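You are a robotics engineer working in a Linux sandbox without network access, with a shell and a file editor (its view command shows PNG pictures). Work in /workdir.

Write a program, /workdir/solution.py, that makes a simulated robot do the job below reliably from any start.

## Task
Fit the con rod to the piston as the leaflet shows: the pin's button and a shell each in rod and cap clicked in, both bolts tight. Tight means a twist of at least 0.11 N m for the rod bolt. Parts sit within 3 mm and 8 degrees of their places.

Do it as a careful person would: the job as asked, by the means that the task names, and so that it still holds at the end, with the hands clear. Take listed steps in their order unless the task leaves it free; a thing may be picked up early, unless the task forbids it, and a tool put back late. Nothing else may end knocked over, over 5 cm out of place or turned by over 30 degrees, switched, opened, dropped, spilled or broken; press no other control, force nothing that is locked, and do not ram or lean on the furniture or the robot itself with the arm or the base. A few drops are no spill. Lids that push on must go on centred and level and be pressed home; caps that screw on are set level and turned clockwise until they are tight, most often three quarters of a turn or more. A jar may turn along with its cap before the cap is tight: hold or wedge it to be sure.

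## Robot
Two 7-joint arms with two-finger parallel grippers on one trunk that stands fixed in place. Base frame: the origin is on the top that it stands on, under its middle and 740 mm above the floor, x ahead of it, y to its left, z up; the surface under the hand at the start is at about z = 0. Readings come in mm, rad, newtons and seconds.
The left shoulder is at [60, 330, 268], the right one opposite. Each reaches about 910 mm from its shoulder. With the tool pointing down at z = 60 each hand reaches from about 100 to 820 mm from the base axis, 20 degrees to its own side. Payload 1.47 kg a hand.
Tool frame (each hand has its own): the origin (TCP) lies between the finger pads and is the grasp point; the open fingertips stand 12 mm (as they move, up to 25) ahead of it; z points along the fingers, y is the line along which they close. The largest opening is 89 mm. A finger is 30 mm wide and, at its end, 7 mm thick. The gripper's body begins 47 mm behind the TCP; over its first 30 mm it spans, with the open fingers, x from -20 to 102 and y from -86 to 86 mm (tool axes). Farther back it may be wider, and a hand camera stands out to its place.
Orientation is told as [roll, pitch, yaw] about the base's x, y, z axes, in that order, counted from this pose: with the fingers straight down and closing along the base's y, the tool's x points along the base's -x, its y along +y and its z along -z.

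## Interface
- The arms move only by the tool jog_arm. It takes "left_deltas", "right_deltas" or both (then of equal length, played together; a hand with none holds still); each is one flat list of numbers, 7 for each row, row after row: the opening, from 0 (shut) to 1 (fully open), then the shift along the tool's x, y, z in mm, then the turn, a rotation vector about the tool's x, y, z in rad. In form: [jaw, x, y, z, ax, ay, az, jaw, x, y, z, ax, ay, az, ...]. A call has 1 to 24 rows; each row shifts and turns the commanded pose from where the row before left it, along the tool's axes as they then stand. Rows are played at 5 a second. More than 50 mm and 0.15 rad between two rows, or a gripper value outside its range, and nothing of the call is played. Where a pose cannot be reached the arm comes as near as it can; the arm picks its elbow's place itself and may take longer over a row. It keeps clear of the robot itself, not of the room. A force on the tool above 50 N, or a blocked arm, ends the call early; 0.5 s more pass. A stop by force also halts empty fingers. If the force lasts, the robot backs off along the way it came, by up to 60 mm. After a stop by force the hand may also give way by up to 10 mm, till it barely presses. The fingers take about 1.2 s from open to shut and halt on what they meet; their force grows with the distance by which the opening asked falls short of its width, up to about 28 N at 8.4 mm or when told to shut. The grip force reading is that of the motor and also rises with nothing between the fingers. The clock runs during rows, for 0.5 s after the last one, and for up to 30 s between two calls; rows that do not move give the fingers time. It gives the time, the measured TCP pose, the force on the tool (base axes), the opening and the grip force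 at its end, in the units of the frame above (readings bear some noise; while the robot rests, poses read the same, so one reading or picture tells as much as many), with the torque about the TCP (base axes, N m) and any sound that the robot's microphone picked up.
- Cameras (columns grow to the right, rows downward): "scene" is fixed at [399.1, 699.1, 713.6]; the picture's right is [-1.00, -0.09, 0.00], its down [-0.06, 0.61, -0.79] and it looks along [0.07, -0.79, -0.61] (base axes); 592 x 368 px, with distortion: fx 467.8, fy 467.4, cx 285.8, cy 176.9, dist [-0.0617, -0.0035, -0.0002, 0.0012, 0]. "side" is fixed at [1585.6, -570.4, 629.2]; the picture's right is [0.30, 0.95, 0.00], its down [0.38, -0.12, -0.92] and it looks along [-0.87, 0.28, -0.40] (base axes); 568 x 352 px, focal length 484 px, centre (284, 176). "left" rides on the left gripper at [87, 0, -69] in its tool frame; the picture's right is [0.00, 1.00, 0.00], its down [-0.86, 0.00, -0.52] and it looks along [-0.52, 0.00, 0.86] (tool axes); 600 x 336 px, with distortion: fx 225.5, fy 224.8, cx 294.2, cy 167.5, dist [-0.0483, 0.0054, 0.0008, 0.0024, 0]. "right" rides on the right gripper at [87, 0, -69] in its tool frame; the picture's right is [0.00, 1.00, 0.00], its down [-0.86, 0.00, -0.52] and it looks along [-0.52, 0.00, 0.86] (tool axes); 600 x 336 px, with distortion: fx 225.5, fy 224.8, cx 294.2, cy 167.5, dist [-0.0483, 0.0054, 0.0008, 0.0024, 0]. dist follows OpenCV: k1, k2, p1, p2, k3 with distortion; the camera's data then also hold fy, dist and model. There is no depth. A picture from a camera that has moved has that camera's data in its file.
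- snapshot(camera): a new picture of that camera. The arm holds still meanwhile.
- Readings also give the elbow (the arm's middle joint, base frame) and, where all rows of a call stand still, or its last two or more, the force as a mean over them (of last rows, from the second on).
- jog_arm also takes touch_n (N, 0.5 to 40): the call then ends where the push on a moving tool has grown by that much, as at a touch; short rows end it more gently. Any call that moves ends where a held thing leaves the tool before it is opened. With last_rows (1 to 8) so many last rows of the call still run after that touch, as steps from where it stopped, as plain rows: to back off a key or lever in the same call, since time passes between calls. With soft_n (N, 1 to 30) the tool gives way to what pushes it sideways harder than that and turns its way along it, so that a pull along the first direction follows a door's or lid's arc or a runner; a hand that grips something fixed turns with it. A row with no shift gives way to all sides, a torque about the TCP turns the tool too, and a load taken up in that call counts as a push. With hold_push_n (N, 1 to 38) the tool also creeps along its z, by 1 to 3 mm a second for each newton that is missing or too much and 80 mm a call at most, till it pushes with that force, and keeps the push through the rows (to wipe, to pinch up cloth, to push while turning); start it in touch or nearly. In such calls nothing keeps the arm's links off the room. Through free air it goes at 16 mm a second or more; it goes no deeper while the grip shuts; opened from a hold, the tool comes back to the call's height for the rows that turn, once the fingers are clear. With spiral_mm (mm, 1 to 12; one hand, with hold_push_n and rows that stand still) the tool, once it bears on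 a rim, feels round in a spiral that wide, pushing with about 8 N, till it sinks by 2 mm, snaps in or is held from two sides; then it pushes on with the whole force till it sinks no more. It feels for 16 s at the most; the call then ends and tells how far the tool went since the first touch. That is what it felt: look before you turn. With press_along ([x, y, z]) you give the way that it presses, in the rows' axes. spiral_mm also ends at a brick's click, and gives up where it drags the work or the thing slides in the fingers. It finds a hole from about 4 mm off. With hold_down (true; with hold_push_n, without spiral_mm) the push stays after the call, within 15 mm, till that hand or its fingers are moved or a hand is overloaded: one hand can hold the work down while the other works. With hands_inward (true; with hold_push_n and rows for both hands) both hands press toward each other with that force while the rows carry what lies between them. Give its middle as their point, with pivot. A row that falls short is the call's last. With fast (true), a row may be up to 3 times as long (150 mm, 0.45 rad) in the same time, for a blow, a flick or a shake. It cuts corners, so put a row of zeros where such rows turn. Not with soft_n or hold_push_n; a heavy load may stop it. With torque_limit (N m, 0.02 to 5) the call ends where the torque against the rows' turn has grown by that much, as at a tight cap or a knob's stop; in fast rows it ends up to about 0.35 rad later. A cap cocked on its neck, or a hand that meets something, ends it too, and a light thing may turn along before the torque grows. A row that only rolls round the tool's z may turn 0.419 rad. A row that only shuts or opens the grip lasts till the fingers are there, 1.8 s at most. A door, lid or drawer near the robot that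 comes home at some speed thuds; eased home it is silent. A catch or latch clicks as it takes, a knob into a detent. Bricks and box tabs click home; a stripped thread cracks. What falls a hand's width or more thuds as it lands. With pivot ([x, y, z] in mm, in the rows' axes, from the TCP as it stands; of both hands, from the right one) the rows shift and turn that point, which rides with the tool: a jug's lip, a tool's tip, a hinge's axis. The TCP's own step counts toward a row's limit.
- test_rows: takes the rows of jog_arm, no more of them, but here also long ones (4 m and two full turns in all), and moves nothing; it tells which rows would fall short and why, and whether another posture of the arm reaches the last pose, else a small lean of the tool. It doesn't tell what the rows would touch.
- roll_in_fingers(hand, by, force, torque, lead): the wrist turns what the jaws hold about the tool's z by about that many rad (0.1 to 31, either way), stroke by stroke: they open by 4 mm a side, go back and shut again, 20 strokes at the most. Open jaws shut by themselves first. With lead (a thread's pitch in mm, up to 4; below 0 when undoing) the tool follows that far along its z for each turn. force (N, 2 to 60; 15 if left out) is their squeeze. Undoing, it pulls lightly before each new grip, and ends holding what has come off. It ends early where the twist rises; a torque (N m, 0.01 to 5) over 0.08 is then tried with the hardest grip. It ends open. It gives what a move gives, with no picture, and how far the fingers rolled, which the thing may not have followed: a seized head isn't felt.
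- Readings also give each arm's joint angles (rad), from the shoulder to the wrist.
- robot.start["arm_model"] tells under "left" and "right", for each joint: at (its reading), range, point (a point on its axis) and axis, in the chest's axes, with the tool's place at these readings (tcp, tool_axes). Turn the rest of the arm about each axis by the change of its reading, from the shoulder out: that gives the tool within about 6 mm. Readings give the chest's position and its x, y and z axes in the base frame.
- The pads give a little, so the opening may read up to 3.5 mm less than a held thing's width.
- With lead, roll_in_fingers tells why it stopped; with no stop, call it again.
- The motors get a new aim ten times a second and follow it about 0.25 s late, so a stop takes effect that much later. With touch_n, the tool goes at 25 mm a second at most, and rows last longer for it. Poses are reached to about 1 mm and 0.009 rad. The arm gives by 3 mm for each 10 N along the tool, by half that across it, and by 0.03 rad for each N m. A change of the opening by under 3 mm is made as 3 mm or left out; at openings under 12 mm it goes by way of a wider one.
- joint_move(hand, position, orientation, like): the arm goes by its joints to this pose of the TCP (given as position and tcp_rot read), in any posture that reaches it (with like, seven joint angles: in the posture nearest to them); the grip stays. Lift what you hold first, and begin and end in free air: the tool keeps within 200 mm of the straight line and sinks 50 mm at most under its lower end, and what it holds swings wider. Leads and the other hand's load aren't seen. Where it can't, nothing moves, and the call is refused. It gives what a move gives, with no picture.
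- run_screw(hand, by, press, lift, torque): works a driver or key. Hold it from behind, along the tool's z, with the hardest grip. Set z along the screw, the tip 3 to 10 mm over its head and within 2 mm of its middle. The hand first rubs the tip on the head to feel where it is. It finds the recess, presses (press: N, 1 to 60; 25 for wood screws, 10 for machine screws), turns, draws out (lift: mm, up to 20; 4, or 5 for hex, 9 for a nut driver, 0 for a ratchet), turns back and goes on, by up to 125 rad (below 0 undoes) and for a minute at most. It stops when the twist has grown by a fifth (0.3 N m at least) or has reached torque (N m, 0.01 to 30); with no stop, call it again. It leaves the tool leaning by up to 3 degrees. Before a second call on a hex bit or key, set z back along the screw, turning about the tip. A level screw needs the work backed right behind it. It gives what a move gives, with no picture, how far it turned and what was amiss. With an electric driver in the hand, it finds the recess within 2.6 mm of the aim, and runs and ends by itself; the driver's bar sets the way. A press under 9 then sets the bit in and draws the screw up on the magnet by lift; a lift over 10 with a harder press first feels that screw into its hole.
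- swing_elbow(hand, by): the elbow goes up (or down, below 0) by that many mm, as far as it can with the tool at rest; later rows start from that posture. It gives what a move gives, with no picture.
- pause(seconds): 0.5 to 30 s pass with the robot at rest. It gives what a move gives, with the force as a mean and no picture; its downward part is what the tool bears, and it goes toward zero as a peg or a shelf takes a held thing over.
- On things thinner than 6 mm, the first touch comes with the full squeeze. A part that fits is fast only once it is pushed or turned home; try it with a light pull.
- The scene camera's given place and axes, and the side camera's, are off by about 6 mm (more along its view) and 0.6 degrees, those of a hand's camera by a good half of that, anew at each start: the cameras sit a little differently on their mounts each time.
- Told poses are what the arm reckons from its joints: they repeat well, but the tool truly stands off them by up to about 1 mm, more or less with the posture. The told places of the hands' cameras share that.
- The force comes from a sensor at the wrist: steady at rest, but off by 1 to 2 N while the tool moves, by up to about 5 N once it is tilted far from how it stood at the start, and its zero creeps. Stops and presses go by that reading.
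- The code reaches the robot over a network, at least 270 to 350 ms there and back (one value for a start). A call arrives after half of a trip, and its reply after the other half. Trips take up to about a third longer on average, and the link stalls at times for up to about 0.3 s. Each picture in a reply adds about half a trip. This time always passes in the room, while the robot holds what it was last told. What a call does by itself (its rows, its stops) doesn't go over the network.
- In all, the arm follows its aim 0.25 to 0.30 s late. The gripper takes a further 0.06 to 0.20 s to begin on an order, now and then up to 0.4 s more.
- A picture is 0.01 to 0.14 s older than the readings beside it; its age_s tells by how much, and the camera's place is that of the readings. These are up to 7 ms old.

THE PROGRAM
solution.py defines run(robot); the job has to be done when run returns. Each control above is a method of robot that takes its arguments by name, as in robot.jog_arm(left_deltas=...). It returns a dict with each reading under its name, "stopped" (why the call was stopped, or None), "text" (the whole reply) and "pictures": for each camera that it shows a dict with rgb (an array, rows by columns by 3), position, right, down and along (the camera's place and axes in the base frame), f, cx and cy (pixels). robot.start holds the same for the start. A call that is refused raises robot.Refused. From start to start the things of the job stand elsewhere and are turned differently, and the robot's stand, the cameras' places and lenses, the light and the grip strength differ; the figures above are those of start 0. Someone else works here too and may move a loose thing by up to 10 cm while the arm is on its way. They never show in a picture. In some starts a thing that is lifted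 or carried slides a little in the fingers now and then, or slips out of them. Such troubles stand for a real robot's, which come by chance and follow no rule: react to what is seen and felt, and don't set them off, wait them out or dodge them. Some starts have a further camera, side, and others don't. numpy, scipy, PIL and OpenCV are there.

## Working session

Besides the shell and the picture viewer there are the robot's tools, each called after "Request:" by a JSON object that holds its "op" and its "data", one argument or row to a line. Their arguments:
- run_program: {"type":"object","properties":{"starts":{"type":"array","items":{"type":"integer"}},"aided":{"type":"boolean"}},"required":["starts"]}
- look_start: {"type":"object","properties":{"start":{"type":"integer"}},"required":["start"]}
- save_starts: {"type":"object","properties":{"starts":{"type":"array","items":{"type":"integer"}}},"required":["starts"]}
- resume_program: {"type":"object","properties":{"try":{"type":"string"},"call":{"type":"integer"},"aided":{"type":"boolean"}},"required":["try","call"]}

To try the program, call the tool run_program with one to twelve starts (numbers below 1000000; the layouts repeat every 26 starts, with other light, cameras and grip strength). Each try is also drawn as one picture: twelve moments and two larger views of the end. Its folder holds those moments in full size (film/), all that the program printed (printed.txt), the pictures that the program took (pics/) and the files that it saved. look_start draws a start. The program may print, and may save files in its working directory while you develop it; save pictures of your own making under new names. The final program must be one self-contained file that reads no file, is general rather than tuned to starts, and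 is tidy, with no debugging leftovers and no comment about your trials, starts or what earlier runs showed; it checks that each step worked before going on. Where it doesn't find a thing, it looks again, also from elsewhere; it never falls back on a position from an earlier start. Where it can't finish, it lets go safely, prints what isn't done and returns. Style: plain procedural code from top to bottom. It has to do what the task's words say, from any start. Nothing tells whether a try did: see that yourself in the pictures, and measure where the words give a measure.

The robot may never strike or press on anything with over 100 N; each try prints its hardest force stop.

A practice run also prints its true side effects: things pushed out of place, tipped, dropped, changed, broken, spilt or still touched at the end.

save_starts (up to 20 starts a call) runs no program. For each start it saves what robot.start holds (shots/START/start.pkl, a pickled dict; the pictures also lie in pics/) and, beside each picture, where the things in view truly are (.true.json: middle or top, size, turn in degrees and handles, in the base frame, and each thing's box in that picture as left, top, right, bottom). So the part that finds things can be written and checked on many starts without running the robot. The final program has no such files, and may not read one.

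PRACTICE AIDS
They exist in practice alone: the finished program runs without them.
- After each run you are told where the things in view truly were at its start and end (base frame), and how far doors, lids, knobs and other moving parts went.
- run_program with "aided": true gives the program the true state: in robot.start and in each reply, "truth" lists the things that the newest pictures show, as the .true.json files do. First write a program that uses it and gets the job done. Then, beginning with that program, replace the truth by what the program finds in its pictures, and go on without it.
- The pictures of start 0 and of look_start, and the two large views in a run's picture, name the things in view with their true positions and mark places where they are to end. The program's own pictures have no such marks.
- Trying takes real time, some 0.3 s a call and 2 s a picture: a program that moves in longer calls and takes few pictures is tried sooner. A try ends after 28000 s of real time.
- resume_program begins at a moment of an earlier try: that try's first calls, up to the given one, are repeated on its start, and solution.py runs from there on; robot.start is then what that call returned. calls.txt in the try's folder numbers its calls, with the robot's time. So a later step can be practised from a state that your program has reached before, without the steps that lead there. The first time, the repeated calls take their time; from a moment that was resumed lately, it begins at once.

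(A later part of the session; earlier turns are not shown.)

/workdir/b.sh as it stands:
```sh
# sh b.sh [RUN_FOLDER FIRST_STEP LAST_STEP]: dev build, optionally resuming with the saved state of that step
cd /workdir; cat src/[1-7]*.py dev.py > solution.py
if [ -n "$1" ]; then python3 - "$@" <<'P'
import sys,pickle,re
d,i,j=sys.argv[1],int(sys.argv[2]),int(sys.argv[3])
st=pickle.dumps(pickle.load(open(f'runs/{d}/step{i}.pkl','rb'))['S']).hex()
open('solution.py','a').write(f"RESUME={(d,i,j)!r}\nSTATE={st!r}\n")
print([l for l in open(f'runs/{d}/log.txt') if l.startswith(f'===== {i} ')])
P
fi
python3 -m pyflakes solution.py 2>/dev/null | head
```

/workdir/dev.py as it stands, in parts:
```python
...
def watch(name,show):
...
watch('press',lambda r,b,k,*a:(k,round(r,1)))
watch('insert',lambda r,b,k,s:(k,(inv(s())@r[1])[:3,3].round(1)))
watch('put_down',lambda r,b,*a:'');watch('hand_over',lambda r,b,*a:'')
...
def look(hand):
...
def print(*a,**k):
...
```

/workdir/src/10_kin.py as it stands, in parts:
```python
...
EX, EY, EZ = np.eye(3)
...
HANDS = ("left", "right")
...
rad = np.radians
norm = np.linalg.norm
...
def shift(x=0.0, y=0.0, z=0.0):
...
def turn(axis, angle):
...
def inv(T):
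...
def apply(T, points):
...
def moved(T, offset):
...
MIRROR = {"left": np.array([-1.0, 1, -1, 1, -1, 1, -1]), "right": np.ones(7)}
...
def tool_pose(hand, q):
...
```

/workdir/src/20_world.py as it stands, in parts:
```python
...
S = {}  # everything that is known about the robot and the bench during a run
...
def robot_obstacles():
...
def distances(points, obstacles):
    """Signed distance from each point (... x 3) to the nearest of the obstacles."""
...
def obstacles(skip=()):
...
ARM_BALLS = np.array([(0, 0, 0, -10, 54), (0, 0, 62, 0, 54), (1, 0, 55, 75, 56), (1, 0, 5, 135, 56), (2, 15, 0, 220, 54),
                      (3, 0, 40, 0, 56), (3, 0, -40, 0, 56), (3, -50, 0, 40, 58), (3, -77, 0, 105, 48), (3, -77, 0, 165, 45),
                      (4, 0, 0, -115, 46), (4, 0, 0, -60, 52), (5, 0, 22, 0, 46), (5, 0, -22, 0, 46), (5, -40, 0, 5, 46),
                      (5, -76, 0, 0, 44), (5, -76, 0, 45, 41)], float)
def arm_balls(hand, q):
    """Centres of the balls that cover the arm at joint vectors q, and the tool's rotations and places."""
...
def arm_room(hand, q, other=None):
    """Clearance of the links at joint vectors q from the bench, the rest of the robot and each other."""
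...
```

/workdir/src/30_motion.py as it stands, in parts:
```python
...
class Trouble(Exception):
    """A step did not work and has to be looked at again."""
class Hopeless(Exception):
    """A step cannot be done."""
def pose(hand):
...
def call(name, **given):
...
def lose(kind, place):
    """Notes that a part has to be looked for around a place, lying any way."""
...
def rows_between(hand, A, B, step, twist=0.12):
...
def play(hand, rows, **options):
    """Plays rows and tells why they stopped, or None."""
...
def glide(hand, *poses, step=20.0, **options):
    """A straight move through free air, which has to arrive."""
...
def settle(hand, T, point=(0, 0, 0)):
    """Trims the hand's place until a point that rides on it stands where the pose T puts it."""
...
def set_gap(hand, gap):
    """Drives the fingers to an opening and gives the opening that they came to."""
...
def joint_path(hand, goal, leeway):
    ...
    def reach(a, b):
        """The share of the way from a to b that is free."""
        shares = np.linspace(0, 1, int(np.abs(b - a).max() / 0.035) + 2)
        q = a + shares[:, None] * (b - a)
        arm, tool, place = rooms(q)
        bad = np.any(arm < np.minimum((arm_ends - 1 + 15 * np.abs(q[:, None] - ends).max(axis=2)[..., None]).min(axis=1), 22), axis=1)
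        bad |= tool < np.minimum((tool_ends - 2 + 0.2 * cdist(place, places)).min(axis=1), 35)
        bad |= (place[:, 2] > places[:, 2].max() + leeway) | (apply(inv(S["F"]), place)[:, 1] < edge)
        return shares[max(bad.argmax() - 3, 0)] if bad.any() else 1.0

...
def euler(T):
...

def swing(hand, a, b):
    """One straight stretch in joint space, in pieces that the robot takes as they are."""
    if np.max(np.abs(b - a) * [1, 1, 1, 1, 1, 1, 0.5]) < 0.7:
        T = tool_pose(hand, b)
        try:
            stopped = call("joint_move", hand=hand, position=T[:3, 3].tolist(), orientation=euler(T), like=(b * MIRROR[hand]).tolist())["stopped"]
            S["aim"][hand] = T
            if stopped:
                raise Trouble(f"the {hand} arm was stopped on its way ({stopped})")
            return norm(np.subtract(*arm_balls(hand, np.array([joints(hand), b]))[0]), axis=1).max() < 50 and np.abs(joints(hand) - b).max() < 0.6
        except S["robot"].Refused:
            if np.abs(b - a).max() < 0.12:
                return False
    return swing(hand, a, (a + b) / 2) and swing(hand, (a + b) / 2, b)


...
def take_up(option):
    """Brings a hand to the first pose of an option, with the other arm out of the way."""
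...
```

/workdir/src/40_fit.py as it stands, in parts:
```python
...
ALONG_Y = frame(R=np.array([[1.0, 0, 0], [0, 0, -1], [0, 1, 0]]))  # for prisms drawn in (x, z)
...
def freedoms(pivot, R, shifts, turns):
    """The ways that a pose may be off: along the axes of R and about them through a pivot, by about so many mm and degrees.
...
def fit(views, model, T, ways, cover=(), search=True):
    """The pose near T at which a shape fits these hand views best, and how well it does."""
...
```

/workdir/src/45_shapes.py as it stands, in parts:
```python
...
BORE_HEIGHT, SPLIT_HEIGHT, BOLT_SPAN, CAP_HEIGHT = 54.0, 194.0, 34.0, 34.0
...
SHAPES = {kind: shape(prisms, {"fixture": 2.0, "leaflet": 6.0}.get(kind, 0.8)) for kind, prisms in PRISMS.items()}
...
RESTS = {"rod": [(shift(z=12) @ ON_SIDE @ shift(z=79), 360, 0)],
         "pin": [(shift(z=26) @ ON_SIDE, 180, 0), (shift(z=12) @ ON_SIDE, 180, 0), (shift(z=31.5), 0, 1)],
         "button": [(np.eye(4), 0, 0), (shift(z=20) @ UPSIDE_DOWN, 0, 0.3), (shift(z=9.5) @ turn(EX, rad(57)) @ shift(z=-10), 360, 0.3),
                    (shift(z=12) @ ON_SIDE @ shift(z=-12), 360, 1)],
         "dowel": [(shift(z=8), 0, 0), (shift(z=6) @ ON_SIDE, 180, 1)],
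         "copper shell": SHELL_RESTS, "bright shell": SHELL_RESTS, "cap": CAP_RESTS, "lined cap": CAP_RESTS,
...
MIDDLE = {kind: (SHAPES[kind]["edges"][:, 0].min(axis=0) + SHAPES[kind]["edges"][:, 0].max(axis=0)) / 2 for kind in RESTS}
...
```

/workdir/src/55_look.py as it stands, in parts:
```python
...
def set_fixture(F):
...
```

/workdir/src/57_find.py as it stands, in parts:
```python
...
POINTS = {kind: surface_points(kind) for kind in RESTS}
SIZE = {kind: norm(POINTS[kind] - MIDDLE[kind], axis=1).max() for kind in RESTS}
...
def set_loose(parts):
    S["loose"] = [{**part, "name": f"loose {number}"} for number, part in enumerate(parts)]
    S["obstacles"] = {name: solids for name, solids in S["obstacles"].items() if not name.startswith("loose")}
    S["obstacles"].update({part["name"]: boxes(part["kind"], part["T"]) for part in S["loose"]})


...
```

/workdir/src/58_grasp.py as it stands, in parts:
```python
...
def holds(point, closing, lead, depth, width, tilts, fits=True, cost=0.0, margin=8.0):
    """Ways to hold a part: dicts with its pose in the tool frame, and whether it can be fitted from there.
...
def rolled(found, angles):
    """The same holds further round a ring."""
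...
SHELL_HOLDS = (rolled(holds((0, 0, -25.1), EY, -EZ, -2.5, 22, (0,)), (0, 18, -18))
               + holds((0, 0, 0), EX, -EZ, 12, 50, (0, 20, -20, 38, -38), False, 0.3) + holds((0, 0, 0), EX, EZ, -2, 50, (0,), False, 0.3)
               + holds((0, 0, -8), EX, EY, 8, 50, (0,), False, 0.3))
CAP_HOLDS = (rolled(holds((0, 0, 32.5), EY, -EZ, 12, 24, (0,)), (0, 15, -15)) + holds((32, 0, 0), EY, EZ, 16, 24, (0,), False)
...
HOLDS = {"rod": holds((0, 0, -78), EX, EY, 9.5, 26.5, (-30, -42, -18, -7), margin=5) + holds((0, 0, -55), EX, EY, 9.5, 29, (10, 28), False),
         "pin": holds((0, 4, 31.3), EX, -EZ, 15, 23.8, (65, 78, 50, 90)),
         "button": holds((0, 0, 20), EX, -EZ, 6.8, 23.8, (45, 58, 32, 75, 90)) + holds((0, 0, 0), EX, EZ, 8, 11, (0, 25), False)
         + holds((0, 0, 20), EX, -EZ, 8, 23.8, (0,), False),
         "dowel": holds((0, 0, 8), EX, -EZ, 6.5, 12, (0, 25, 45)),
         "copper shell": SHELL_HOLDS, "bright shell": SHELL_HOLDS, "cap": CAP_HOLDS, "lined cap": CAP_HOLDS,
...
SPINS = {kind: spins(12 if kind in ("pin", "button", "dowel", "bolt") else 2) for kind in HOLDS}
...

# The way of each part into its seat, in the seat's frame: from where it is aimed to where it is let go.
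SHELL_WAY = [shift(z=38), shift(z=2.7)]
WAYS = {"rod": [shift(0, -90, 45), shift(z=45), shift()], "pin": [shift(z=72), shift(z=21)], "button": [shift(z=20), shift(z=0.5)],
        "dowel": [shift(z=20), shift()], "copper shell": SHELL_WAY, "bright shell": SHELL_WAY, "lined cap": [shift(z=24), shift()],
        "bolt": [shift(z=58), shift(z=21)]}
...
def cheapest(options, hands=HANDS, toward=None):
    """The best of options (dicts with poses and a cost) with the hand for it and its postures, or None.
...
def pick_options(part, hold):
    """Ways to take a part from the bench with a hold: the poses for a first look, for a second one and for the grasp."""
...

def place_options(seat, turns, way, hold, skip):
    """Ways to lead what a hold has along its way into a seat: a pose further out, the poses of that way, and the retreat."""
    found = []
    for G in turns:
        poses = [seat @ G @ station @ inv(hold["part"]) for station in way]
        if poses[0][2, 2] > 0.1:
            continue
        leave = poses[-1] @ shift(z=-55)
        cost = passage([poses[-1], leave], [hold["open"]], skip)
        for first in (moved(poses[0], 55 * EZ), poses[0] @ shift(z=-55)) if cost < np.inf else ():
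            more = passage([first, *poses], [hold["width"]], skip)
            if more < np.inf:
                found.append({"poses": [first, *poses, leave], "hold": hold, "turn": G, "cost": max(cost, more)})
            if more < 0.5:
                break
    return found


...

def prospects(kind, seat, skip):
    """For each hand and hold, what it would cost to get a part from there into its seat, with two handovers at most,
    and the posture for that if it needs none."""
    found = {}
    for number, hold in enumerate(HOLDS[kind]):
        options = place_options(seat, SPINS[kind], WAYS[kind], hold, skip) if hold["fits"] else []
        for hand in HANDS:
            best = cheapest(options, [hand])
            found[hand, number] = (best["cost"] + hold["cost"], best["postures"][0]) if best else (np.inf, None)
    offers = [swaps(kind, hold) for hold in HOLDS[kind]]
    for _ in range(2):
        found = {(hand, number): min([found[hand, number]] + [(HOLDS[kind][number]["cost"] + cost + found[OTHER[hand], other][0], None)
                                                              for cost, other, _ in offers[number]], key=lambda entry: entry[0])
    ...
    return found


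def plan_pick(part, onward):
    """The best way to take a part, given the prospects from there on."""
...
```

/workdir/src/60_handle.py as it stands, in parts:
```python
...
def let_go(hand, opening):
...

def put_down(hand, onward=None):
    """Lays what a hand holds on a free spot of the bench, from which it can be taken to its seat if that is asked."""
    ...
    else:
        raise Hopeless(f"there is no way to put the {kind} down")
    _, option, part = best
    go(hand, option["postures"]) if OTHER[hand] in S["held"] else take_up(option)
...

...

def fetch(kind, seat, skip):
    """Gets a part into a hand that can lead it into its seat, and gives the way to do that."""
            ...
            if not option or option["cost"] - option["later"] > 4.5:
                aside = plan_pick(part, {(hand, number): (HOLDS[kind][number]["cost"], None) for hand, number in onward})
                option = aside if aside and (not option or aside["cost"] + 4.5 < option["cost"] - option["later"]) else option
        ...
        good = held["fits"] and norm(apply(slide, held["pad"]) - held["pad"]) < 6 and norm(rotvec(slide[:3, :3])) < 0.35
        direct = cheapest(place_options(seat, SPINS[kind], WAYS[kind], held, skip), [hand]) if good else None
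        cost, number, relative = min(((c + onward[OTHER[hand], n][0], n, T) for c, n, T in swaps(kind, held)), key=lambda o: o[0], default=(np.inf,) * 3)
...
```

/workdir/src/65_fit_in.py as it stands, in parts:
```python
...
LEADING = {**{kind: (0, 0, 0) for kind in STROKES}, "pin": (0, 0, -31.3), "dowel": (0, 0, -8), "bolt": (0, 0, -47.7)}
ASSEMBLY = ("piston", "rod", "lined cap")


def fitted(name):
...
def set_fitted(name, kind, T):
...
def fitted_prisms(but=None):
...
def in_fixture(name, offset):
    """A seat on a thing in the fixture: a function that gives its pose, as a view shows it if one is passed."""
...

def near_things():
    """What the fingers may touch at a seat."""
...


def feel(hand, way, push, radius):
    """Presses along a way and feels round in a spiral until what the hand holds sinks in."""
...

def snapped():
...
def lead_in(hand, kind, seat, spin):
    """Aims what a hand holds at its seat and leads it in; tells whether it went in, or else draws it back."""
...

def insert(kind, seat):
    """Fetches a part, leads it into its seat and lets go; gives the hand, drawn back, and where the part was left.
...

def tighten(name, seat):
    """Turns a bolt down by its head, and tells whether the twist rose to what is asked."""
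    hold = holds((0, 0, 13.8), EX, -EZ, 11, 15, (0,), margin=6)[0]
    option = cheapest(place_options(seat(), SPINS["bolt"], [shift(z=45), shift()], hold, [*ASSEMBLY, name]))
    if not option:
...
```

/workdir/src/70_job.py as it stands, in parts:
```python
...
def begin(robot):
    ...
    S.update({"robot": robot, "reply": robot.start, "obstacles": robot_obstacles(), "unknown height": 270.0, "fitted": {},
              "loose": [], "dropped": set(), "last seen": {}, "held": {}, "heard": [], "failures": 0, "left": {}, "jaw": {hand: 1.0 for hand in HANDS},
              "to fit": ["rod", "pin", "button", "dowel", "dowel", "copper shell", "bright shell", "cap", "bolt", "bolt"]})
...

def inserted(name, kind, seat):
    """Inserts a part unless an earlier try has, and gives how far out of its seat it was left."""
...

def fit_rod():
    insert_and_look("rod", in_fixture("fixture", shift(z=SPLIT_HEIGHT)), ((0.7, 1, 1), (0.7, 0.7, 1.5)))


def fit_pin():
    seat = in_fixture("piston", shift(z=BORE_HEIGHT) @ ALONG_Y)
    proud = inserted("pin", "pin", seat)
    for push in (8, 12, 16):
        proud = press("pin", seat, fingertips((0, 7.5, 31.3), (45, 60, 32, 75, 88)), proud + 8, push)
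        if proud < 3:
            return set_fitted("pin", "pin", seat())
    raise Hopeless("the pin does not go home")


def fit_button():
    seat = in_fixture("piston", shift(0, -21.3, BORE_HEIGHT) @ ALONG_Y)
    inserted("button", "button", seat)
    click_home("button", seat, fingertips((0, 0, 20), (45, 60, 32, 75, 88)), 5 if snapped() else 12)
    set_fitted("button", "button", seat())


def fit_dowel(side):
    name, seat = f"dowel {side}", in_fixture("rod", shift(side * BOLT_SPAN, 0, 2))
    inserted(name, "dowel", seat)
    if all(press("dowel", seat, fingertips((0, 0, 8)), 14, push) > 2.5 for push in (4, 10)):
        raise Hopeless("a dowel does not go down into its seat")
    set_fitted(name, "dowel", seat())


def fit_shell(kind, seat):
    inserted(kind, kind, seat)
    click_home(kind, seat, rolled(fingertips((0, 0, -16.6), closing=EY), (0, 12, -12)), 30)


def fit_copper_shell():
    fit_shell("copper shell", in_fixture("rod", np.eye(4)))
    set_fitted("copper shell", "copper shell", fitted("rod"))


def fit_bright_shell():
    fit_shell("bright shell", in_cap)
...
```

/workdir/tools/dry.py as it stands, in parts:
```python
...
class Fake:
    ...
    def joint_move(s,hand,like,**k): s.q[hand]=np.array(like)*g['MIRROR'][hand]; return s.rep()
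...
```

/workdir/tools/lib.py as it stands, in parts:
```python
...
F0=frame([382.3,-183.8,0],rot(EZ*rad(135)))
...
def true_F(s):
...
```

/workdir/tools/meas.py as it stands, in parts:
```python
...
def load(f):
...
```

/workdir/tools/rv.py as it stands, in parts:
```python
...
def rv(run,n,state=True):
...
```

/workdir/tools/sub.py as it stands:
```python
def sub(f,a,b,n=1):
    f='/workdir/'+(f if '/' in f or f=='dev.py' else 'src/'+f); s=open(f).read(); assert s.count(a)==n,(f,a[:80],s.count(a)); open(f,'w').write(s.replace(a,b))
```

Request:
{"op": "run_program", "data": {
  "starts": [5],
  "aided": true
}}

```text
start 5: the program ran to its end; ended at 56 s after 33 calls; force stops 0; side effects: none; picture: runs/030_start5/film.png
truly, at the start (base frame, mm): con rod middle [642.0, -225.0, 12.0], turned 45.0 degrees; gudgeon pin middle [312.0, 0.0, 26.0], turned 135.0 degrees; rod cap middle [345.0, -321.0, 17.0], turned 172.0 degrees; ring dowel middle [370.0, -31.0, 8.0], turned 153.0 degrees; ring dowel middle [203.0, 47.0, 8.0], turned 76.0 degrees; pin button middle [272.0, -98.0, 10.0], turned 55.0 degrees; copper bearing shell middle [391.0, -408.0, 13.0], turned 142.0 degrees; bright bearing shell middle [514.0, -89.0, 13.0], turned 100.0 degrees; rod bolt middle [205.0, 130.0, 6.0], turned 89.0 degrees; rod bolt middle [201.0, -157.0, 6.0], turned -97.0 degrees; slipper piston middle [382.0, -184.0, 45.0], turned 135.0 degrees; leaflet middle [398.0, -631.0, 133.0], turned 129.0 degrees
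truly, at the end (base frame, mm): con rod middle [642.0, -225.0, 12.0], turned 45.0 degrees; gudgeon pin middle [312.0, 0.0, 26.0], turned 135.0 degrees; rod cap middle [345.0, -321.0, 17.0], turned 172.0 degrees; ring dowel middle [370.0, -31.0, 8.0], turned 153.0 degrees; ring dowel middle [203.0, 47.0, 8.0], turned 76.0 degrees; pin button middle [272.0, -98.0, 10.0], turned 55.0 degrees; copper bearing shell middle [391.0, -408.0, 13.0], turned 142.0 degrees; bright bearing shell middle [514.0, -89.0, 13.0], turned 100.0 degrees; rod bolt middle [205.0, 130.0, 6.0], turned 89.0 degrees; rod bolt middle [201.0, -157.0, 6.0], turned -97.0 degrees; slipper piston middle [382.0, -184.0, 45.0], turned 135.0 degrees; leaflet middle [398.0, -631.0, 133.0], turned 129.0 degrees
a view is left out: the right arm was stopped on its way (stopped (right hand): the arm was blocked; the commanded pose is now the measured one)
a view is left out: the left arm was stopped on its way (stopped (right hand): the arm was blocked (forearm on something outside); the commanded pose is now the measured one)
a view is left out: the left arm was stopped on its way (stopped (right hand): the arm was blocked (forearm on something outside); the commanded pose is now the measured one)
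```

```bash
cd /workdir && head -14 runs/030_start5/jm.txt; grep -c . runs/030_start5/log.txt; grep -E "REFUSED|stopped" runs/030_start5/log.txt | cut -c1-200
```

```text
11 right 1.503 -0.716 -0.571 1.578 -0.384 1.562 -2.43 1.477 -0.705 -0.565 1.58 -0.367 1.553 -2.443 18.0 17.0
12 right 1.702 -0.46 -0.501 1.017 -0.233 1.296 -2.475 1.676 -0.44 -0.506 0.997 -0.195 1.307 -2.494 78.0 81.0
13 right 1.168 -0.521 -0.457 1.258 -0.228 1.429 -2.565 1.166 -0.525 -0.456 1.264 -0.227 1.426 -2.56 31.0 30.0
14 right 0.635 -0.582 -0.413 1.5 -0.224 1.563 -2.655 0.635 -0.585 -0.414 1.504 -0.225 1.56 -2.656 -12.0 -13.0
15 right 0.101 -0.643 -0.369 1.741 -0.22 1.697 -2.745 0.391 -0.614 -0.4 1.62 -0.229 1.628 -2.693 -19.0 -23.0
16 left 0.407 -0.585 -0.238 1.832 -0.286 1.813 -2.223 0.586 -0.435 -0.152 1.799 -0.183 1.696 -2.211 65.0 70.0
17 left -0.039 -1.059 -0.566 1.92 -0.581 2.123 -2.242 0.197 -0.712 -0.375 1.857 -0.346 1.871 -2.283 49.0 62.0
18 left -0.039 -1.059 -0.566 1.92 -0.581 2.123 -2.242 -0.183 -0.99 -0.562 1.936 -0.527 2.051 -2.349 49.0 53.0
19 right 0.225 -0.039 0.05 1.359 -0.1 1.834 -2.639 0.244 -0.038 0.03 1.36 -0.099 1.833 -2.642 64.0 64.0
20 right 0.057 0.537 0.497 1.092 0.033 2.04 -2.581 0.051 0.534 0.504 1.1 0.031 2.035 -2.581 54.0 54.0
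23 right -0.256 0.212 0.588 1.36 0.087 2.033 -1.291 -0.232 0.208 0.555 1.363 0.096 2.032 -1.293 54.0 54.0
24 right -0.563 -0.108 0.673 1.618 0.142 2.034 -0.0 -0.565 -0.11 0.674 1.621 0.145 2.032 0.003 54.0 54.0
25 right -0.87 -0.428 0.757 1.877 0.198 2.034 1.29 -0.859 -0.422 0.752 1.874 0.194 2.033 1.297 54.0 54.0
26 right -1.177 -0.748 0.842 2.135 0.254 2.035 2.581 -1.192 -0.754 0.85 2.133 0.257 2.039 2.574 54.0 54.0
36
15 joint r [384.9 -440.8 580.2] f [0.2 -0.1 0.0] g 14.4 stopped right hand: the arm was blocked; the commanded pose is now the measured one [the right forearm leant on something up to 41 N stops so fa
!!! a view is left out: the right arm was stopped on its way stopped right hand: the arm was blocked; the commanded pose is now the measured one
16 joint l [390.9 236.3 461.1] f [-0.5 0.1 4.4] g 13.6 stopped right hand: the arm was blocked forearm on something outside; the commanded pose is now the measured one [the right forearm leant on some
!!! a view is left out: the left arm was stopped on its way stopped right hand: the arm was blocked forearm on something outside; the commanded pose is now the measured one
17 joint l [281.6 493.9 478.9] f [-4.4 2.9 3.3] g 13.6 stopped right hand: the arm was blocked forearm on something outside; the commanded pose is now the measured one [the right forearm leant on some
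!!! a view is left out: the left arm was stopped on its way stopped right hand: the arm was blocked forearm on something outside; the commanded pose is now the measured one
```

```bash
cd /workdir && python3 - <<'P'
exec(open('tools/rv.py').read())
v=rv('028_start5',23)
for q in ([1.304, -0.972, -0.641, 2.14, -0.536, 1.829, -2.386],):
  q=np.array(q)
  c,R,p=arm_balls('right',q[None])
  print(arm_room('right',q[None]))
  print(np.c_[c[0],ARM_BALLS[:,4],apply(inv(F0),c[0]), distances(c,obstacles(['right pedestal']))[0]-ARM_BALLS[:,4]].round()[2:10])
# all starts: room at start
for s in range(40):
    st=pickle.load(open(f'shots/{s}/start.pkl','rb')); S['obstacles']=robot_obstacles(); F=true_F(s); set_fixture(F)
    out=[]
    for h in HANDS:
        q=np.array(st[h+'_joint angles'])*MIRROR[h]; c,R,p=arm_balls(h,q[None]); L=apply(inv(F),c[0])
        out+=[int(arm_room(h,q[None])[0]), int((L[:,1]+ARM_BALLS[:,4]).max()), int(L[(L[:,1]+ARM_BALLS[:,4]).argmax(),2])]
    if min(out[0],out[3])<10: print(s,out)
P
```

```text
[-42.18]
[[  -9. -375.  310.   56.  142.  412.  310.   69.]
 [  26. -436.  344.   56.   74.  431.  344.   50.]
 [  23. -501.  402.   54.   30.  479.  402.    3.]
 [   5. -527.  488.   56.   24.  510.  488.  -42.]
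 [  60. -570.  448.   56.  -45.  501.  448.  -23.]
 [  70. -548.  520.   58.  -37.  478.  520.  -22.]
 [ 121. -519.  559.   48.  -53.  422.  559.   45.]
 [ 164. -479.  574.   45.  -54.  364.  574.  106.]]
4 [88, -23, 268, -25, 553, 449]
5 [77, -8, 620, -42, 565, 487]
12 [86, -21, 268, -39, 554, 569]
22 [77, -19, 268, -10, 525, 510]
```

```bash
cd /workdir && for s in 1 6; do awk '/^===== 6/{on=1} /^===== 7/{on=0} on' runs/028_start$s/log.txt | grep -E "# (take|fetch|put)" | cut -c1-150; done; sed -n 1,87p src/45_shapes.py
```

```text
  # take bright shell right [0] 0.5 10s
  # put_down  13s
  # take bright shell right [0] 0.5 8s
  # put_down  9s
  # take bright shell right [0] 0.5 8s
  # take bright shell right [18] 0.7 11s
  # put_down  12s
  # take bright shell right [0] 0.5 11s
  # put_down  12s
  # take bright shell right [0] 0.6 8s
  # take bright shell right [0] 0.8 15s
  # fetch right 0.4 [-0.01 0.  -1. ] 26s


# ----------------------------------------------------------------------------------------------
# The things of the job. Rod, cap and shells have their origin in the middle of the big end, with
# x through the bolts and z as they stand when fitted; round parts have z along their axis.
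# The fixture's x runs through its posts and its y along the piston's bore, the way the pin goes in.
# ----------------------------------------------------------------------------------------------
BORE_HEIGHT, SPLIT_HEIGHT, BOLT_SPAN, CAP_HEIGHT = 54.0, 194.0, 34.0, 34.0
SIDES = (-1, 1)
HALF_TURN, UPSIDE_DOWN = turn(EZ, np.pi), turn(EX, np.pi)
ON_SIDE = turn(EX, np.pi / 2)


def half_ring(outer, inner, half_width, side):
    return prism(ALONG_Y, -half_width, half_width, np.r_[arc(outer, 0, 180 * side, step=10), arc(inner, 180 * side, 0, step=10)])


def finger_prisms(gap):
    y, z = gap / 2, tip(gap)
    return [part for s in SIDES for part in (cuboid((-14.6, 14.6), (s * y, s * (y + 2)), (z - 38.1, z - 0.8)),
                                             cuboid((-16.1, 16.1), (s * (y + 2), s * (y + 6.9)), (z - 38.3, z)),
                                             cuboid((-7.9, 7.9), (s * (y + 6.9), s * (y + 14)), (z - 58, z - 11.2)))]


def knuckle_prisms(gap):
    y, z = gap / 2 + 11, tip(gap) - 48
    return [prism(ALONG_X, -16, 16, [(s * (y - 12), z + 4), (s * (y - 5), z + 10), (s * (y + 7), z + 10), (s * (y + 50), z - 25),
                                     (s * 50, -75), (0, -75), (0, -45)]) for s in SIDES]


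def fixture_prisms():
    found = [cuboid((-95.2, 95.2), (-56.3, 56.3), (0, 9.7)), tube(9.7, 21.6, 50, 42.5)]
    for s in SIDES:
        found += [tube(9.7, 11.8, 7.9, 0, (s * 82, t * 43)) for t in SIDES]
        found += [cuboid((s * 56.8, s * 70.7), (-15.8, 15.8), (9.7, 170.6)), cuboid((s * 29.6, s * 56.8), (-15.8, 15.8), (163.1, 170.6)),
                  cuboid((s * 46.9, s * 72), (-16, 16), (170.6, 184.6))]
        found += [cuboid((s * 34, s * 42.8), (t * 12.6, t * 16), (170.6, 184.6)) for t in SIDES]
    return found


def piston_prisms():
    bosses = [prism(ALONG_Y, s * 13, s * 33.3, circle(18, (0, BORE_HEIGHT)), circle(12.6, (0, BORE_HEIGHT))) for s in SIDES]
    skirts = [prism(np.eye(4), 34, 78, np.r_[arc(42, a - 50, a + 50, step=10), arc(38, a + 50, a - 50, step=10)]) for a in (0, 180)]
    return [tube(12, 34, 42), *bosses, *skirts, prism(ALONG_Y, -41, -33.3, circle(12, (0, BORE_HEIGHT)))]


def rod_prisms():
    found = [half_ring(32.5, 25.4, 12, -1), prism(ALONG_Y, -11, 11, circle(17.5, (0, -140)), circle(12.6, (0, -140))),
             prism(ALONG_Y, -3, 3, [(-11.2, -30), (11.2, -30), (6.1, -125), (-6.1, -125)])]
    for s in SIDES:
        found += [tube(-22, -6, 8.3, 4, (s * BOLT_SPAN, 0)), tube(-6, 0, 8.3, 6.6, (s * BOLT_SPAN, 0)),
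                  prism(ALONG_Y, -7, 7, [(s * 15.5, -28), (s * 11.2, -28), (s * 6.1, -128), (s * 10.4, -128)])]
    return found


def cap_prisms():
    return [half_ring(32.5, 25.4, 12, 1)] + [tube(low, high, 8.3, bore, (s * BOLT_SPAN, 0))
                                             for s in SIDES for low, high, bore in ((0, 10, 6.7), (10, CAP_HEIGHT, 4.3))]


def leaflet_prisms():
    board = prism(ALONG_X, -210, 210, [(-96, 0), (-94, 0), (96, 264), (94, 265)])
    return [board, cuboid((-210, 210), (-96, 96), (0, 2)), prism(ALONG_X, -110, 110, [(-94, 0), (96, 0), (96, 264)])]


SHELL = [half_ring(25.1, 22.5, 11, -1)]
PRISMS = {"fixture": fixture_prisms(), "piston": piston_prisms(), "rod": rod_prisms(), "cap": cap_prisms(),
          "lined cap": cap_prisms() + placed(UPSIDE_DOWN, SHELL), "copper shell": SHELL, "bright shell": SHELL,
          "pin": [tube(-31.3, 31.3, 11.9, 6.3)], "button": [tube(0, 12, 5.5), tube(12, 20, 11.9)], "dowel": [tube(-8, 8, 6, 4)],
          "bolt": [tube(-47.7, 0, 3.8), tube(0, 2, 8.2), tube(2, 13.8, 7.6)], "leaflet": leaflet_prisms()}
SHAPES = {kind: shape(prisms, {"fixture": 2.0, "leaflet": 6.0}.get(kind, 0.8)) for kind, prisms in PRISMS.items()}

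# How each part can lie on the bench: its pose, the turn about the vertical after which it looks the same (0 if round),
# and how much less likely that is than the way it is laid out.
SHELL_RESTS = [(shift(z=25.1), 180, 0), (shift(z=11) @ ON_SIDE, 360, 1), (UPSIDE_DOWN, 180, 1)]
CAP_RESTS = [(shift(z=CAP_HEIGHT) @ UPSIDE_DOWN, 180, 0), (shift(z=12) @ ON_SIDE, 360, 1), (np.eye(4), 180, 1)]
RESTS = {"rod": [(shift(z=12) @ ON_SIDE @ shift(z=79), 360, 0)],
         "pin": [(shift(z=26) @ ON_SIDE, 180, 0), (shift(z=12) @ ON_SIDE, 180, 0), (shift(z=31.5), 0, 1)],
         "button": [(np.eye(4), 0, 0), (shift(z=20) @ UPSIDE_DOWN, 0, 0.3), (shift(z=9.5) @ turn(EX, rad(57)) @ shift(z=-10), 360, 0.3),
                    (shift(z=12) @ ON_SIDE @ shift(z=-12), 360, 1)],
         "dowel": [(shift(z=8), 0, 0), (shift(z=6) @ ON_SIDE, 180, 1)],
         "copper shell": SHELL_RESTS, "bright shell": SHELL_RESTS, "cap": CAP_RESTS, "lined cap": CAP_RESTS,
         "bolt": [(shift(z=6.4) @ turn(EX, rad(85)) @ shift(z=17), 360, 0)]}
MIDDLE = {kind: (SHAPES[kind]["edges"][:, 0].min(axis=0) + SHAPES[kind]["edges"][:, 0].max(axis=0)) / 2 for kind in RESTS}
# How red each part looks and how bright beside the mat, as logarithms.
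TINTS = {"rod": (0, -0.3), "cap": (0, -0.4), "lined cap": (0, -0.25), "pin": (0, 0.15), "button": (0, 0.4), "dowel": (-0.12, -0.45),
         "copper shell": (0.38, -0.3), "bright shell": (0, 0.05), "bolt": (-0.1, -0.8)}
```

```bash
cd /workdir && python3 - <<'P'
exec(open('tools/sub.py').read())
# stable names
sub('src/57_find.py','''    S["loose"] = [{**part, "name": f"loose {number}"} for number, part in enumerate(parts)]
''','''    kinds = [part["kind"] for part in parts]
    S["loose"] = [{**part, "name": f"loose {part['kind']} {kinds[:number].count(part['kind'])}"} for number, part in enumerate(parts)]
''')
# paths
sub('src/30_motion.py','''        bad = np.any(arm < np.minimum((arm_ends - 1 + 15 * np.abs(q[:, None] - ends).max(axis=2)[..., None]).min(axis=1), 22), axis=1)
''','''        away = np.abs(q[:, None] - ends)[..., None]
        least = np.minimum(arm_ends + 100 * away[:, :, :4].max(axis=2), np.maximum(arm_ends, 0) + 15 * away.max(axis=2))
        bad = np.any(arm < np.minimum(least.min(axis=1) - 1, 22), axis=1)
''')
sub('src/30_motion.py','''def swing(hand, a, b):
    """One straight stretch in joint space, in pieces that the robot takes as they are."""
    if np.max(np.abs(b - a) * [1, 1, 1, 1, 1, 1, 0.5]) < 0.7:
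        T = tool_pose(hand, b)
        try:
            stopped = call("joint_move", hand=hand, position=T[:3, 3].tolist(), orientation=euler(T), like=(b * MIRROR[hand]).tolist())["stopped"]
            S["aim"][hand] = T
            if stopped:
                raise''','''def joint_move(hand, q):
    S["aim"][hand] = T = tool_pose(hand, q)
    return call("joint_move", hand=hand, position=T[:3, 3].tolist(), orientation=euler(T), like=(q * MIRROR[hand]).tolist())["stopped"]


def swing(hand, a, b):
    """One straight stretch in joint space, in pieces that the robot takes as they are. An arm that is stopped backs off."""
    if np.max(np.abs(b - a) * [1, 1, 1, 1, 1, 1, 0.5]) < 0.7:
        try:
            stopped = joint_move(hand, b)
            if stopped:
                joint_move(hand, a)
                raise''')
# holds
sub('src/58_grasp.py','''holds((0, 0, 0), EX, -EZ, 12, 50, (0, 20, -20, 38, -38), False, 0.3) + holds((0, 0, 0), EX, EZ, -2, 50, (0,), False, 0.3)
               + holds((0, 0, -8), EX, EY, 8, 50, (0,), False, 0.3))''','''holds((0, 0, 0), EX, -EZ, 12, 50, (0, 20, -20, 45, -45), False, 0.3) + holds((0, 0, 0), EX, EZ, -2, 50, (0, 45, -45), False, 0.3)
               + holds((0, 0, -8), EX, EY, 8, 50, (0,), False, 0.3))''')
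s=open('src/60_handle.py').read()
a=s.index('def put_down('); b=s.index('    _, option, part = best')
s=s[:a]+'''def lying(kind, rest, spot, angle=0.0):
    T = turn(EZ, angle) @ RESTS[kind][rest][0]
    return {"kind": kind, "rest": rest, "name": "", "score": 0.3, "T": moved(T, (spot - apply(T, MIDDLE[kind])) * [1, 1, 0])}


def detours(kind, onward):
    """For each way to lay a part on the bench, how often it must then be turned over until a hold leads on to its seat,
    and the prospects of each hand and hold by way of the bench."""
    takes = {rest: {number for number, hold in enumerate(HOLDS[kind]) if pick_options(lying(kind, rest, apply(S["F"], (0, -3000, 0))), hold)}
             for rest, (T, _, _) in enumerate(RESTS[kind]) if apply(T, POINTS[kind])[:, 2].min() < 3}
    leading, turns = {number for (_, number), (cost, _) in onward.items() if cost < np.inf}, {}
    for count in range(3):
        turns = {**{rest: count for rest in takes if takes[rest] & leading}, **turns}
        leading = leading.union(*[takes[rest] for rest in turns])
    return turns, {(hand, number): (HOLDS[kind][number]["cost"] + 5 * min((turns[rest] for rest in turns if number in takes[rest]), default=np.inf), None)
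                   for hand, number in onward}


def put_down(hand, onward=None):
    """Lays what a hand holds on a free spot of the bench, from which it can be taken toward its seat if that is asked."""
    held, kind = S["held"][hand], S["held"][hand]["kind"]
    spots = [apply(S["F"], (u, v, 0)) for u in np.arange(-420, 421, 70) for v in np.arange(-170, 250, 70)]
    spots = [spot for spot in spots if distances(np.array([spot + 10 * EZ, spot + 90 * EZ]), obstacles()).min() > SIZE[kind] + 55]
    spots.sort(key=lambda spot: norm(spot - (360, 0, 0)) + 0.5 * norm(spot - S["F"][:3, 3]))
    turns, by_bench = detours(kind, onward or {(hand, number): (0, None) for number in range(len(HOLDS[kind]))})
    best = None
    for rest in sorted(turns, key=lambda rest: (turns[rest], RESTS[kind][rest][2])):
        for count, spot in enumerate(spots[:8]):
            for angle in rad(np.arange(0, 360, 60)):
                part = lying(kind, rest, spot, angle)
                option = cheapest(pick_options(part, held), [hand])
                again = option and (plan_pick(part, by_bench if turns[rest] else onward) if onward else {"cost": 0.0})
                if again and (not best or option["cost"] + again["cost"] < best[0]):
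                    best = option["cost"] + again["cost"], option, part
            if best and best[0] < 2 + 1.5 * count + 5 * turns[rest]:
                break
        if best:
            break
    else:
        raise Hopeless(f"there is no way to put the {kind} down")
'''+s[b:]
s=s.replace('''aside = plan_pick(part, {(hand, number): (HOLDS[kind][number]["cost"], None) for hand, number in onward})''','''aside = plan_pick(part, detours(kind, onward)[1])''')
s=s.replace('def fetch(kind, seat, skip):','def fetch(kind, seat):').replace('prospects(kind, seat, skip)','prospects(kind, seat)').replace('WAYS[kind], held, skip)','WAYS[kind], held)')
open('src/60_handle.py','w').write(s)
s=open('src/58_grasp.py').read()
s=s.replace('def prospects(kind, seat, skip):','def prospects(kind, seat):').replace('WAYS[kind], hold, skip) if','WAYS[kind], hold) if')
s=s.replace('def place_options(seat, turns, way, hold, skip):','def place_options(seat, turns, way, hold, touched=()):').replace('''and the retreat."""
    found = []
''','''and the retreat."""
    found, skip = [], [*ASSEMBLY, *touched]
''')
s=s.replace('''# The way of each part into''','''ASSEMBLY = ("piston", "rod", "lined cap", "loose cap 0")  # what the fingers may touch at a seat

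# The way of each part into''')
open('src/58_grasp.py','w').write(s)

s=open('src/65_fit_in.py').read()
s=s.replace('ASSEMBLY = ("piston", "rod", "lined cap")\n','')
a=s.index('def near_things'); b=s.index('def feel(')
s=s[:a]+s[b:]
a=s.index('def insert(kind'); b=s.index('def tighten(')
s=s[:a]+'''def insert(name, kind, seat):
    """Fetches a part, leads it into its seat, lets go and notes where it was left; gives the hand, drawn back.

    A part that will not go in is put down, to be taken anew. One that slips out at its seat may have fallen into it."""
    option = fetch(kind, seat())
    hand, S["heard"] = take_up(option), []
    try:
        went_in = lead_in(hand, kind, seat, option["turn"])
    except Trouble:
        if hand in S["held"]:
            raise
        went_in = True
    if not went_in:
        glide(hand, option["poses"][0], step=12)
        put_down(hand, prospects(kind, seat()))
        raise Trouble(f"the {kind} did not go into its seat")
    left_at = inv(seat()) @ pose(hand) @ S["held"][hand]["part"] if hand in S["held"] else WAYS[kind][-1]
    let_go(hand, option["hold"]["open"])
    set_fitted(name, kind, seat() @ shift(z=left_at[2, 3]))
    S["to fit"].remove(kind)
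    glide(hand, pose(hand) @ shift(z=-55), step=12)
    return hand


def missing(name):
    """Notes that a part is not in its seat after all, and gives the trouble to raise."""
    kind, T = S["fitted"].pop(name)
    S["obstacles"].pop(name, None)
    S["to fit"].append(kind)
    lose(kind, T[:3, 3])
    return Trouble(f"the {kind} is not in its seat")


def insert_and_look(kind, seat, spread):
    """Inserts a large part, looks whether it is in its seat, and notes where it stands."""
    hand = cheapest_view(kind) if kind in S["fitted"] else insert(kind, kind, seat)
    view, T = look(hand), S["fitted"].pop(kind)[1]
    there = seat(view)
    seen, quality = fit([view], SHAPES[kind], there, freedoms(apply(there, MIDDLE[kind]), there[:3, :3], *spread), fitted_prisms())
    T = inv(there) @ seen
    set_fitted(kind, kind, seat() @ T)
    if quality < 0.2:
        raise missing(kind)
    if norm(T[:3, 3]) > 5:
        raise Hopeless(f"the {kind} does not sit right")


def fingertips(point, tilts=(0,), closing=EX):
    """Ways to set shut fingers on a point of a part."""
    return holds(point, closing, -EZ, 0, 0, tilts, margin=0)


def press(name, kind, seat, tips, push):
    """Inserts a part if it is not there yet, and presses shut fingertips on it along its seat's axis; tells how far short of its place it then is."""
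    if name not in S["fitted"]:
        insert(name, kind, seat)
    way = [shift(z=max((inv(seat()) @ fitted(name))[2, 3], 0) + 12), shift()]
    option = cheapest([{**o, "cost": o["cost"] + hold["cost"]} for hold in tips for o in place_options(seat(), SPINS[kind], way, hold, S["fitted"])])
    if not option:
        raise Hopeless(f"no hand gets to the {kind} to press it")
    set_gap(option["hand"], 0)
    hand, first = take_up(option), option["poses"][0]
    there = seat(look(hand))
    aim, end = (there @ option["turn"] @ station @ inv(option["hold"]["part"]) for station in way)
    glide(hand, aim, step=12, touch_n=12)
    settle(hand, aim)
    near, deep = (moved(end, height * there[:3, 2]) for height in (7, -push - 3))
    if not play(hand, rows_between(hand, aim, near, 2.5), touch_n=push):
        play(hand, rows_between(hand, near, deep, max(1.2, (push + 10) / 23)), touch_n=push)
    short = (pose(hand)[:3, 3] - end[:3, 3]) @ there[:3, 2]
    set_fitted(name, kind, seat() @ shift(z=max(short, 0)))
    glide(hand, aim, first, step=10)
    if short < -4:
        raise missing(name)
    return short


def click_home(kind, seat, tips, push):
    """Presses a part, more firmly each time, until it has been heard to snap in and stands home."""
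    for extra in (0, 3, 6):
        short = press(kind, kind, seat, tips, push + extra)
        if snapped() and short < 3:
            return
    if short > 1.2:
        raise Hopeless(f"the {kind} did not click in")


'''+s[b:]
s=s.replace('hold, [*ASSEMBLY, name]))','hold, [name]))')
open('src/65_fit_in.py','w').write(s)
P
sed -n '/^def fit(/,/^def /p;/^def align(/,/^def /p;/^def freedoms(/,/^def /p' src/40_fit.py
```

```text
def freedoms(pivot, R, shifts, turns):
    """The ways that a pose may be off: along the axes of R and about them through a pivot, by about so many mm and degrees.

    Each is a row with the shift at the base's origin and the turn."""
    ways = np.zeros((6, 6))
    ways[:3, :3], ways[3:, 3:] = R.T * np.array(shifts)[:, None], R.T * rad(turns)[:, None]
    ways[3:, :3] = np.cross(pivot, ways[3:, 3:])
    return ways[np.r_[shifts, turns] > 0]


def displaced(T, move):
def align(sights, search):
    """Finds by how much of each way the shapes have to move to lie on the pictures' edges.

    A sight is a view, a shape, its pose, its ways, and prisms that stand in front of it.
    Gives the amounts, and the share of the shapes' edges that were found."""
    count = len(sights[0][3])
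    amount = np.zeros(count)
    for spread, reach in ([(1.0, 0), (0.3, 0)] if search else []) + [(0, 2.5), (0, 2.0), (0, 1.5), (0, None)]:
        seen = []
        for view, model, T, ways, cover in sights:
            points, pixels, normals = seen_edges(view, model, displaced(T, amount @ ways), cover)
            if len(points):
                speed = ways[:, :3] + np.cross(ways[:, 3:], points[:, None])
                seen.append((view, pixels, normals, (project(view, points[:, None] + 0.01 * speed) - pixels[:, None]) * 100))
        if sum(len(s[1]) for s in seen) < 8:
            return amount, 0.0
        if spread:
            tries = RANDOM.normal(size=(int(1500 * spread), count)) * spread
            tries[0] = 0
            worth = []
            for view, pixels, normals, motion in seen:
                some = slice(None, None, len(pixels) // 200 + 1)
                x, y = normals[some].T
                slants = sample(view["slants"], pixels[some] + np.tensordot(tries, motion[some], (1, 1)))
                worth.append(np.sum(slants * np.c_[x * x - 0.4 * y * y, 2.8 * x * y, y * y - 0.4 * x * x].astype(np.float32), axis=2))
            amount = amount + tries[np.argmax(np.hstack(worth).mean(axis=1) - 0.006 * np.sum((amount + tries) ** 2, axis=1))]
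            continue
        offset, clear = np.hstack([edge_offsets(view, pixels, normals, reach or 1.5) for view, pixels, normals, _ in seen])
        if reach is None:
            return amount, float(np.mean(clear * np.exp(-(offset / 0.9) ** 2)))
        J = np.concatenate([np.sum(motion * normals[:, None], axis=2) for _, _, normals, motion in seen])
        trust = clear * np.concatenate([np.full(len(s[1]), min(1.0, 150 / len(s[1]))) for s in seen])
        step = np.zeros(count)
        for _ in range(4):
            weight = trust / (1 + ((offset - J @ step) / (0.3 * reach)) ** 2)
            step = np.linalg.solve(J.T @ (J * weight[:, None]) + np.eye(count), J.T @ (weight * offset) - amount)
        amount = amount + step


def fit(views, model, T, ways, cover=(), search=True):
def fit(views, model, T, ways, cover=(), search=True):
    """The pose near T at which a shape fits these hand views best, and how well it does."""
    amount, quality = align([(view, model, T, ways, view["gripper"] + list(cover)) for view in views], search)
    return displaced(T, amount @ ways), quality
```

```bash
cd /workdir && python3 - <<'P'
exec(open('tools/sub.py').read())
s=open('src/65_fit_in.py').read()
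a=s.index('    hand = cheapest_view(kind)'); b=s.index('    T = inv(there) @ seen')
s=s[:a]+'''    if kind in S["fitted"]:
        return
    view = look(insert(kind, kind, seat))
    left_at = inv(seat()) @ S["fitted"].pop(kind)[1]
    there = seat(view)
    seen, quality = fit([view], SHAPES[kind], there @ left_at, freedoms(apply(there, MIDDLE[kind]), there[:3, :3], *spread), fitted_prisms())
'''+s[b:]
open('src/65_fit_in.py','w').write(s)
s=open('src/70_job.py').read()
s=s.replace(' "left": {},','')
a=s.index('def inserted('); b=s.index('STEPS = ')
s=s[:a]+'''def fit_rod():
    insert_and_look("rod", in_fixture("fixture", shift(z=SPLIT_HEIGHT)), ((0.7, 1, 1), (0.7, 0.7, 1.5)))


def fit_pin():
    seat, tips = in_fixture("piston", shift(z=BORE_HEIGHT) @ ALONG_Y), fingertips((0, 7.5, 31.3), (45, 60, 32, 75, 88))
    if all(press("pin", "pin", seat, tips, push) > 3 for push in (8, 12, 16)):
        raise Hopeless("the pin does not go home")
    set_fitted("pin", "pin", seat())


def fit_button():
    seat = in_fixture("piston", shift(0, -21.3, BORE_HEIGHT) @ ALONG_Y)
    click_home("button", seat, fingertips((0, 0, 20), (45, 60, 32, 75, 88)), 9)
    set_fitted("button", "button", seat())


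def fit_dowel(side):
    seat = in_fixture("rod", shift(side * BOLT_SPAN, 0, 2))
    if all(press(f"dowel {side}", "dowel", seat, fingertips((0, 0, 8)), push) > 2.5 for push in (4, 10)):
        raise Hopeless("a dowel does not go down into its seat")


def fit_shell(kind, seat):
    click_home(kind, seat, rolled(fingertips((0, 0, -16.6), closing=EY), (0, 12, -12)), 30)


def fit_copper_shell():
    fit_shell("copper shell", in_fixture("rod", np.eye(4)))


def fit_bright_shell():
    fit_shell("bright shell", in_cap)
    del S["fitted"]["bright shell"]
    S["to fit"][S["to fit"].index("cap")] = "lined cap"
    set_loose([{**part, "kind": "lined cap"} if part["kind"] == "cap" else part for part in S["loose"]])


def fit_cap():
    insert_and_look("lined cap", in_fixture("rod", np.eye(4)), ((0.7, 0.7, 1), (1.5, 1.5, 1.5)))


def bolt_seat(side):
    return in_fixture("lined cap", shift(side * BOLT_SPAN, 0, CAP_HEIGHT))


def set_bolt(side):
    """Puts a bolt into its hole if it is not there, and feels how far it stands out."""
    return press(f"bolt {side}", "bolt", bolt_seat(side), fingertips((0, 0, 13.8)), 4)


def tighten_bolt(side):
    if f"bolt {side}" not in S["fitted"]:
        set_bolt(side)
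    tight = tighten(f"bolt {side}", bolt_seat(side))
    if set_bolt(side) > 2 or not tight:
        raise Trouble("the bolt is not tight yet")


'''+s[b:]
open('src/70_job.py','w').write(s)
sub('src/65_fit_in.py','''push + extra)
        if snapped()''','''push + extra)
        if snapped()''')
sub('dev.py',"watch('insert',lambda r,b,k,s:(k,(inv(s())@r[1])[:3,3].round(1)))","watch('insert',lambda r,b,n,k,s:(k,(inv(s())@fitted(n))[:3,3].round(1)))")
P
grep -h "heard: snap" runs/028_start*/log.txt | cut -c1-110 | awk '{print $2,$5,$6,$7}' | sort | uniq -c; grep -h "# press" runs/028_start*/log.txt | awk '{print $3,$4,$5}' | sort | tr '\n' ';'; sh b.sh
```

```text
      3 jog_a 10 touc: 12
     11 jog_a 14 touc: 30
      1 jog_a 8 touc: 5
      2 jog_a 9 touc: 12
bolt 7.4 12s;bolt 7.7 11s;bolt 7.8 10s;bolt 7.8 13s;bolt 7.8 9s;bolt 7.9 9s;bolt 8.0 9s;bolt 8.1 11s;bolt 8.2 11s;bolt 8.2 12s;bright shell -0.1;bright shell 0.3;bright shell 0.4;bright shell 0.5;bright shell 0.7;button 1.4 8s;button 1.4 9s;button 2.1 8s;button 2.2 8s;button 2.6 15s;button 2.8 11s;copper shell -0.0;copper shell -0.3;copper shell 0.1;copper shell 0.2;copper shell 0.2;copper shell 0.5;dowel -0.1 7s;dowel 0.0 7s;dowel 0.3 12s;dowel 0.3 6s;dowel 0.3 7s;dowel 0.3 7s;dowel 0.3 8s;dowel 0.4 7s;dowel 0.6 10s;dowel 0.6 7s;dowel 0.7 7s;dowel 0.8 7s;pin 0.9 9s;pin 1.1 10s;pin 1.1 11s;pin 1.2 9s;pin 1.4 9s;pin 1.8 8s;pin 14.7 10s;
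```

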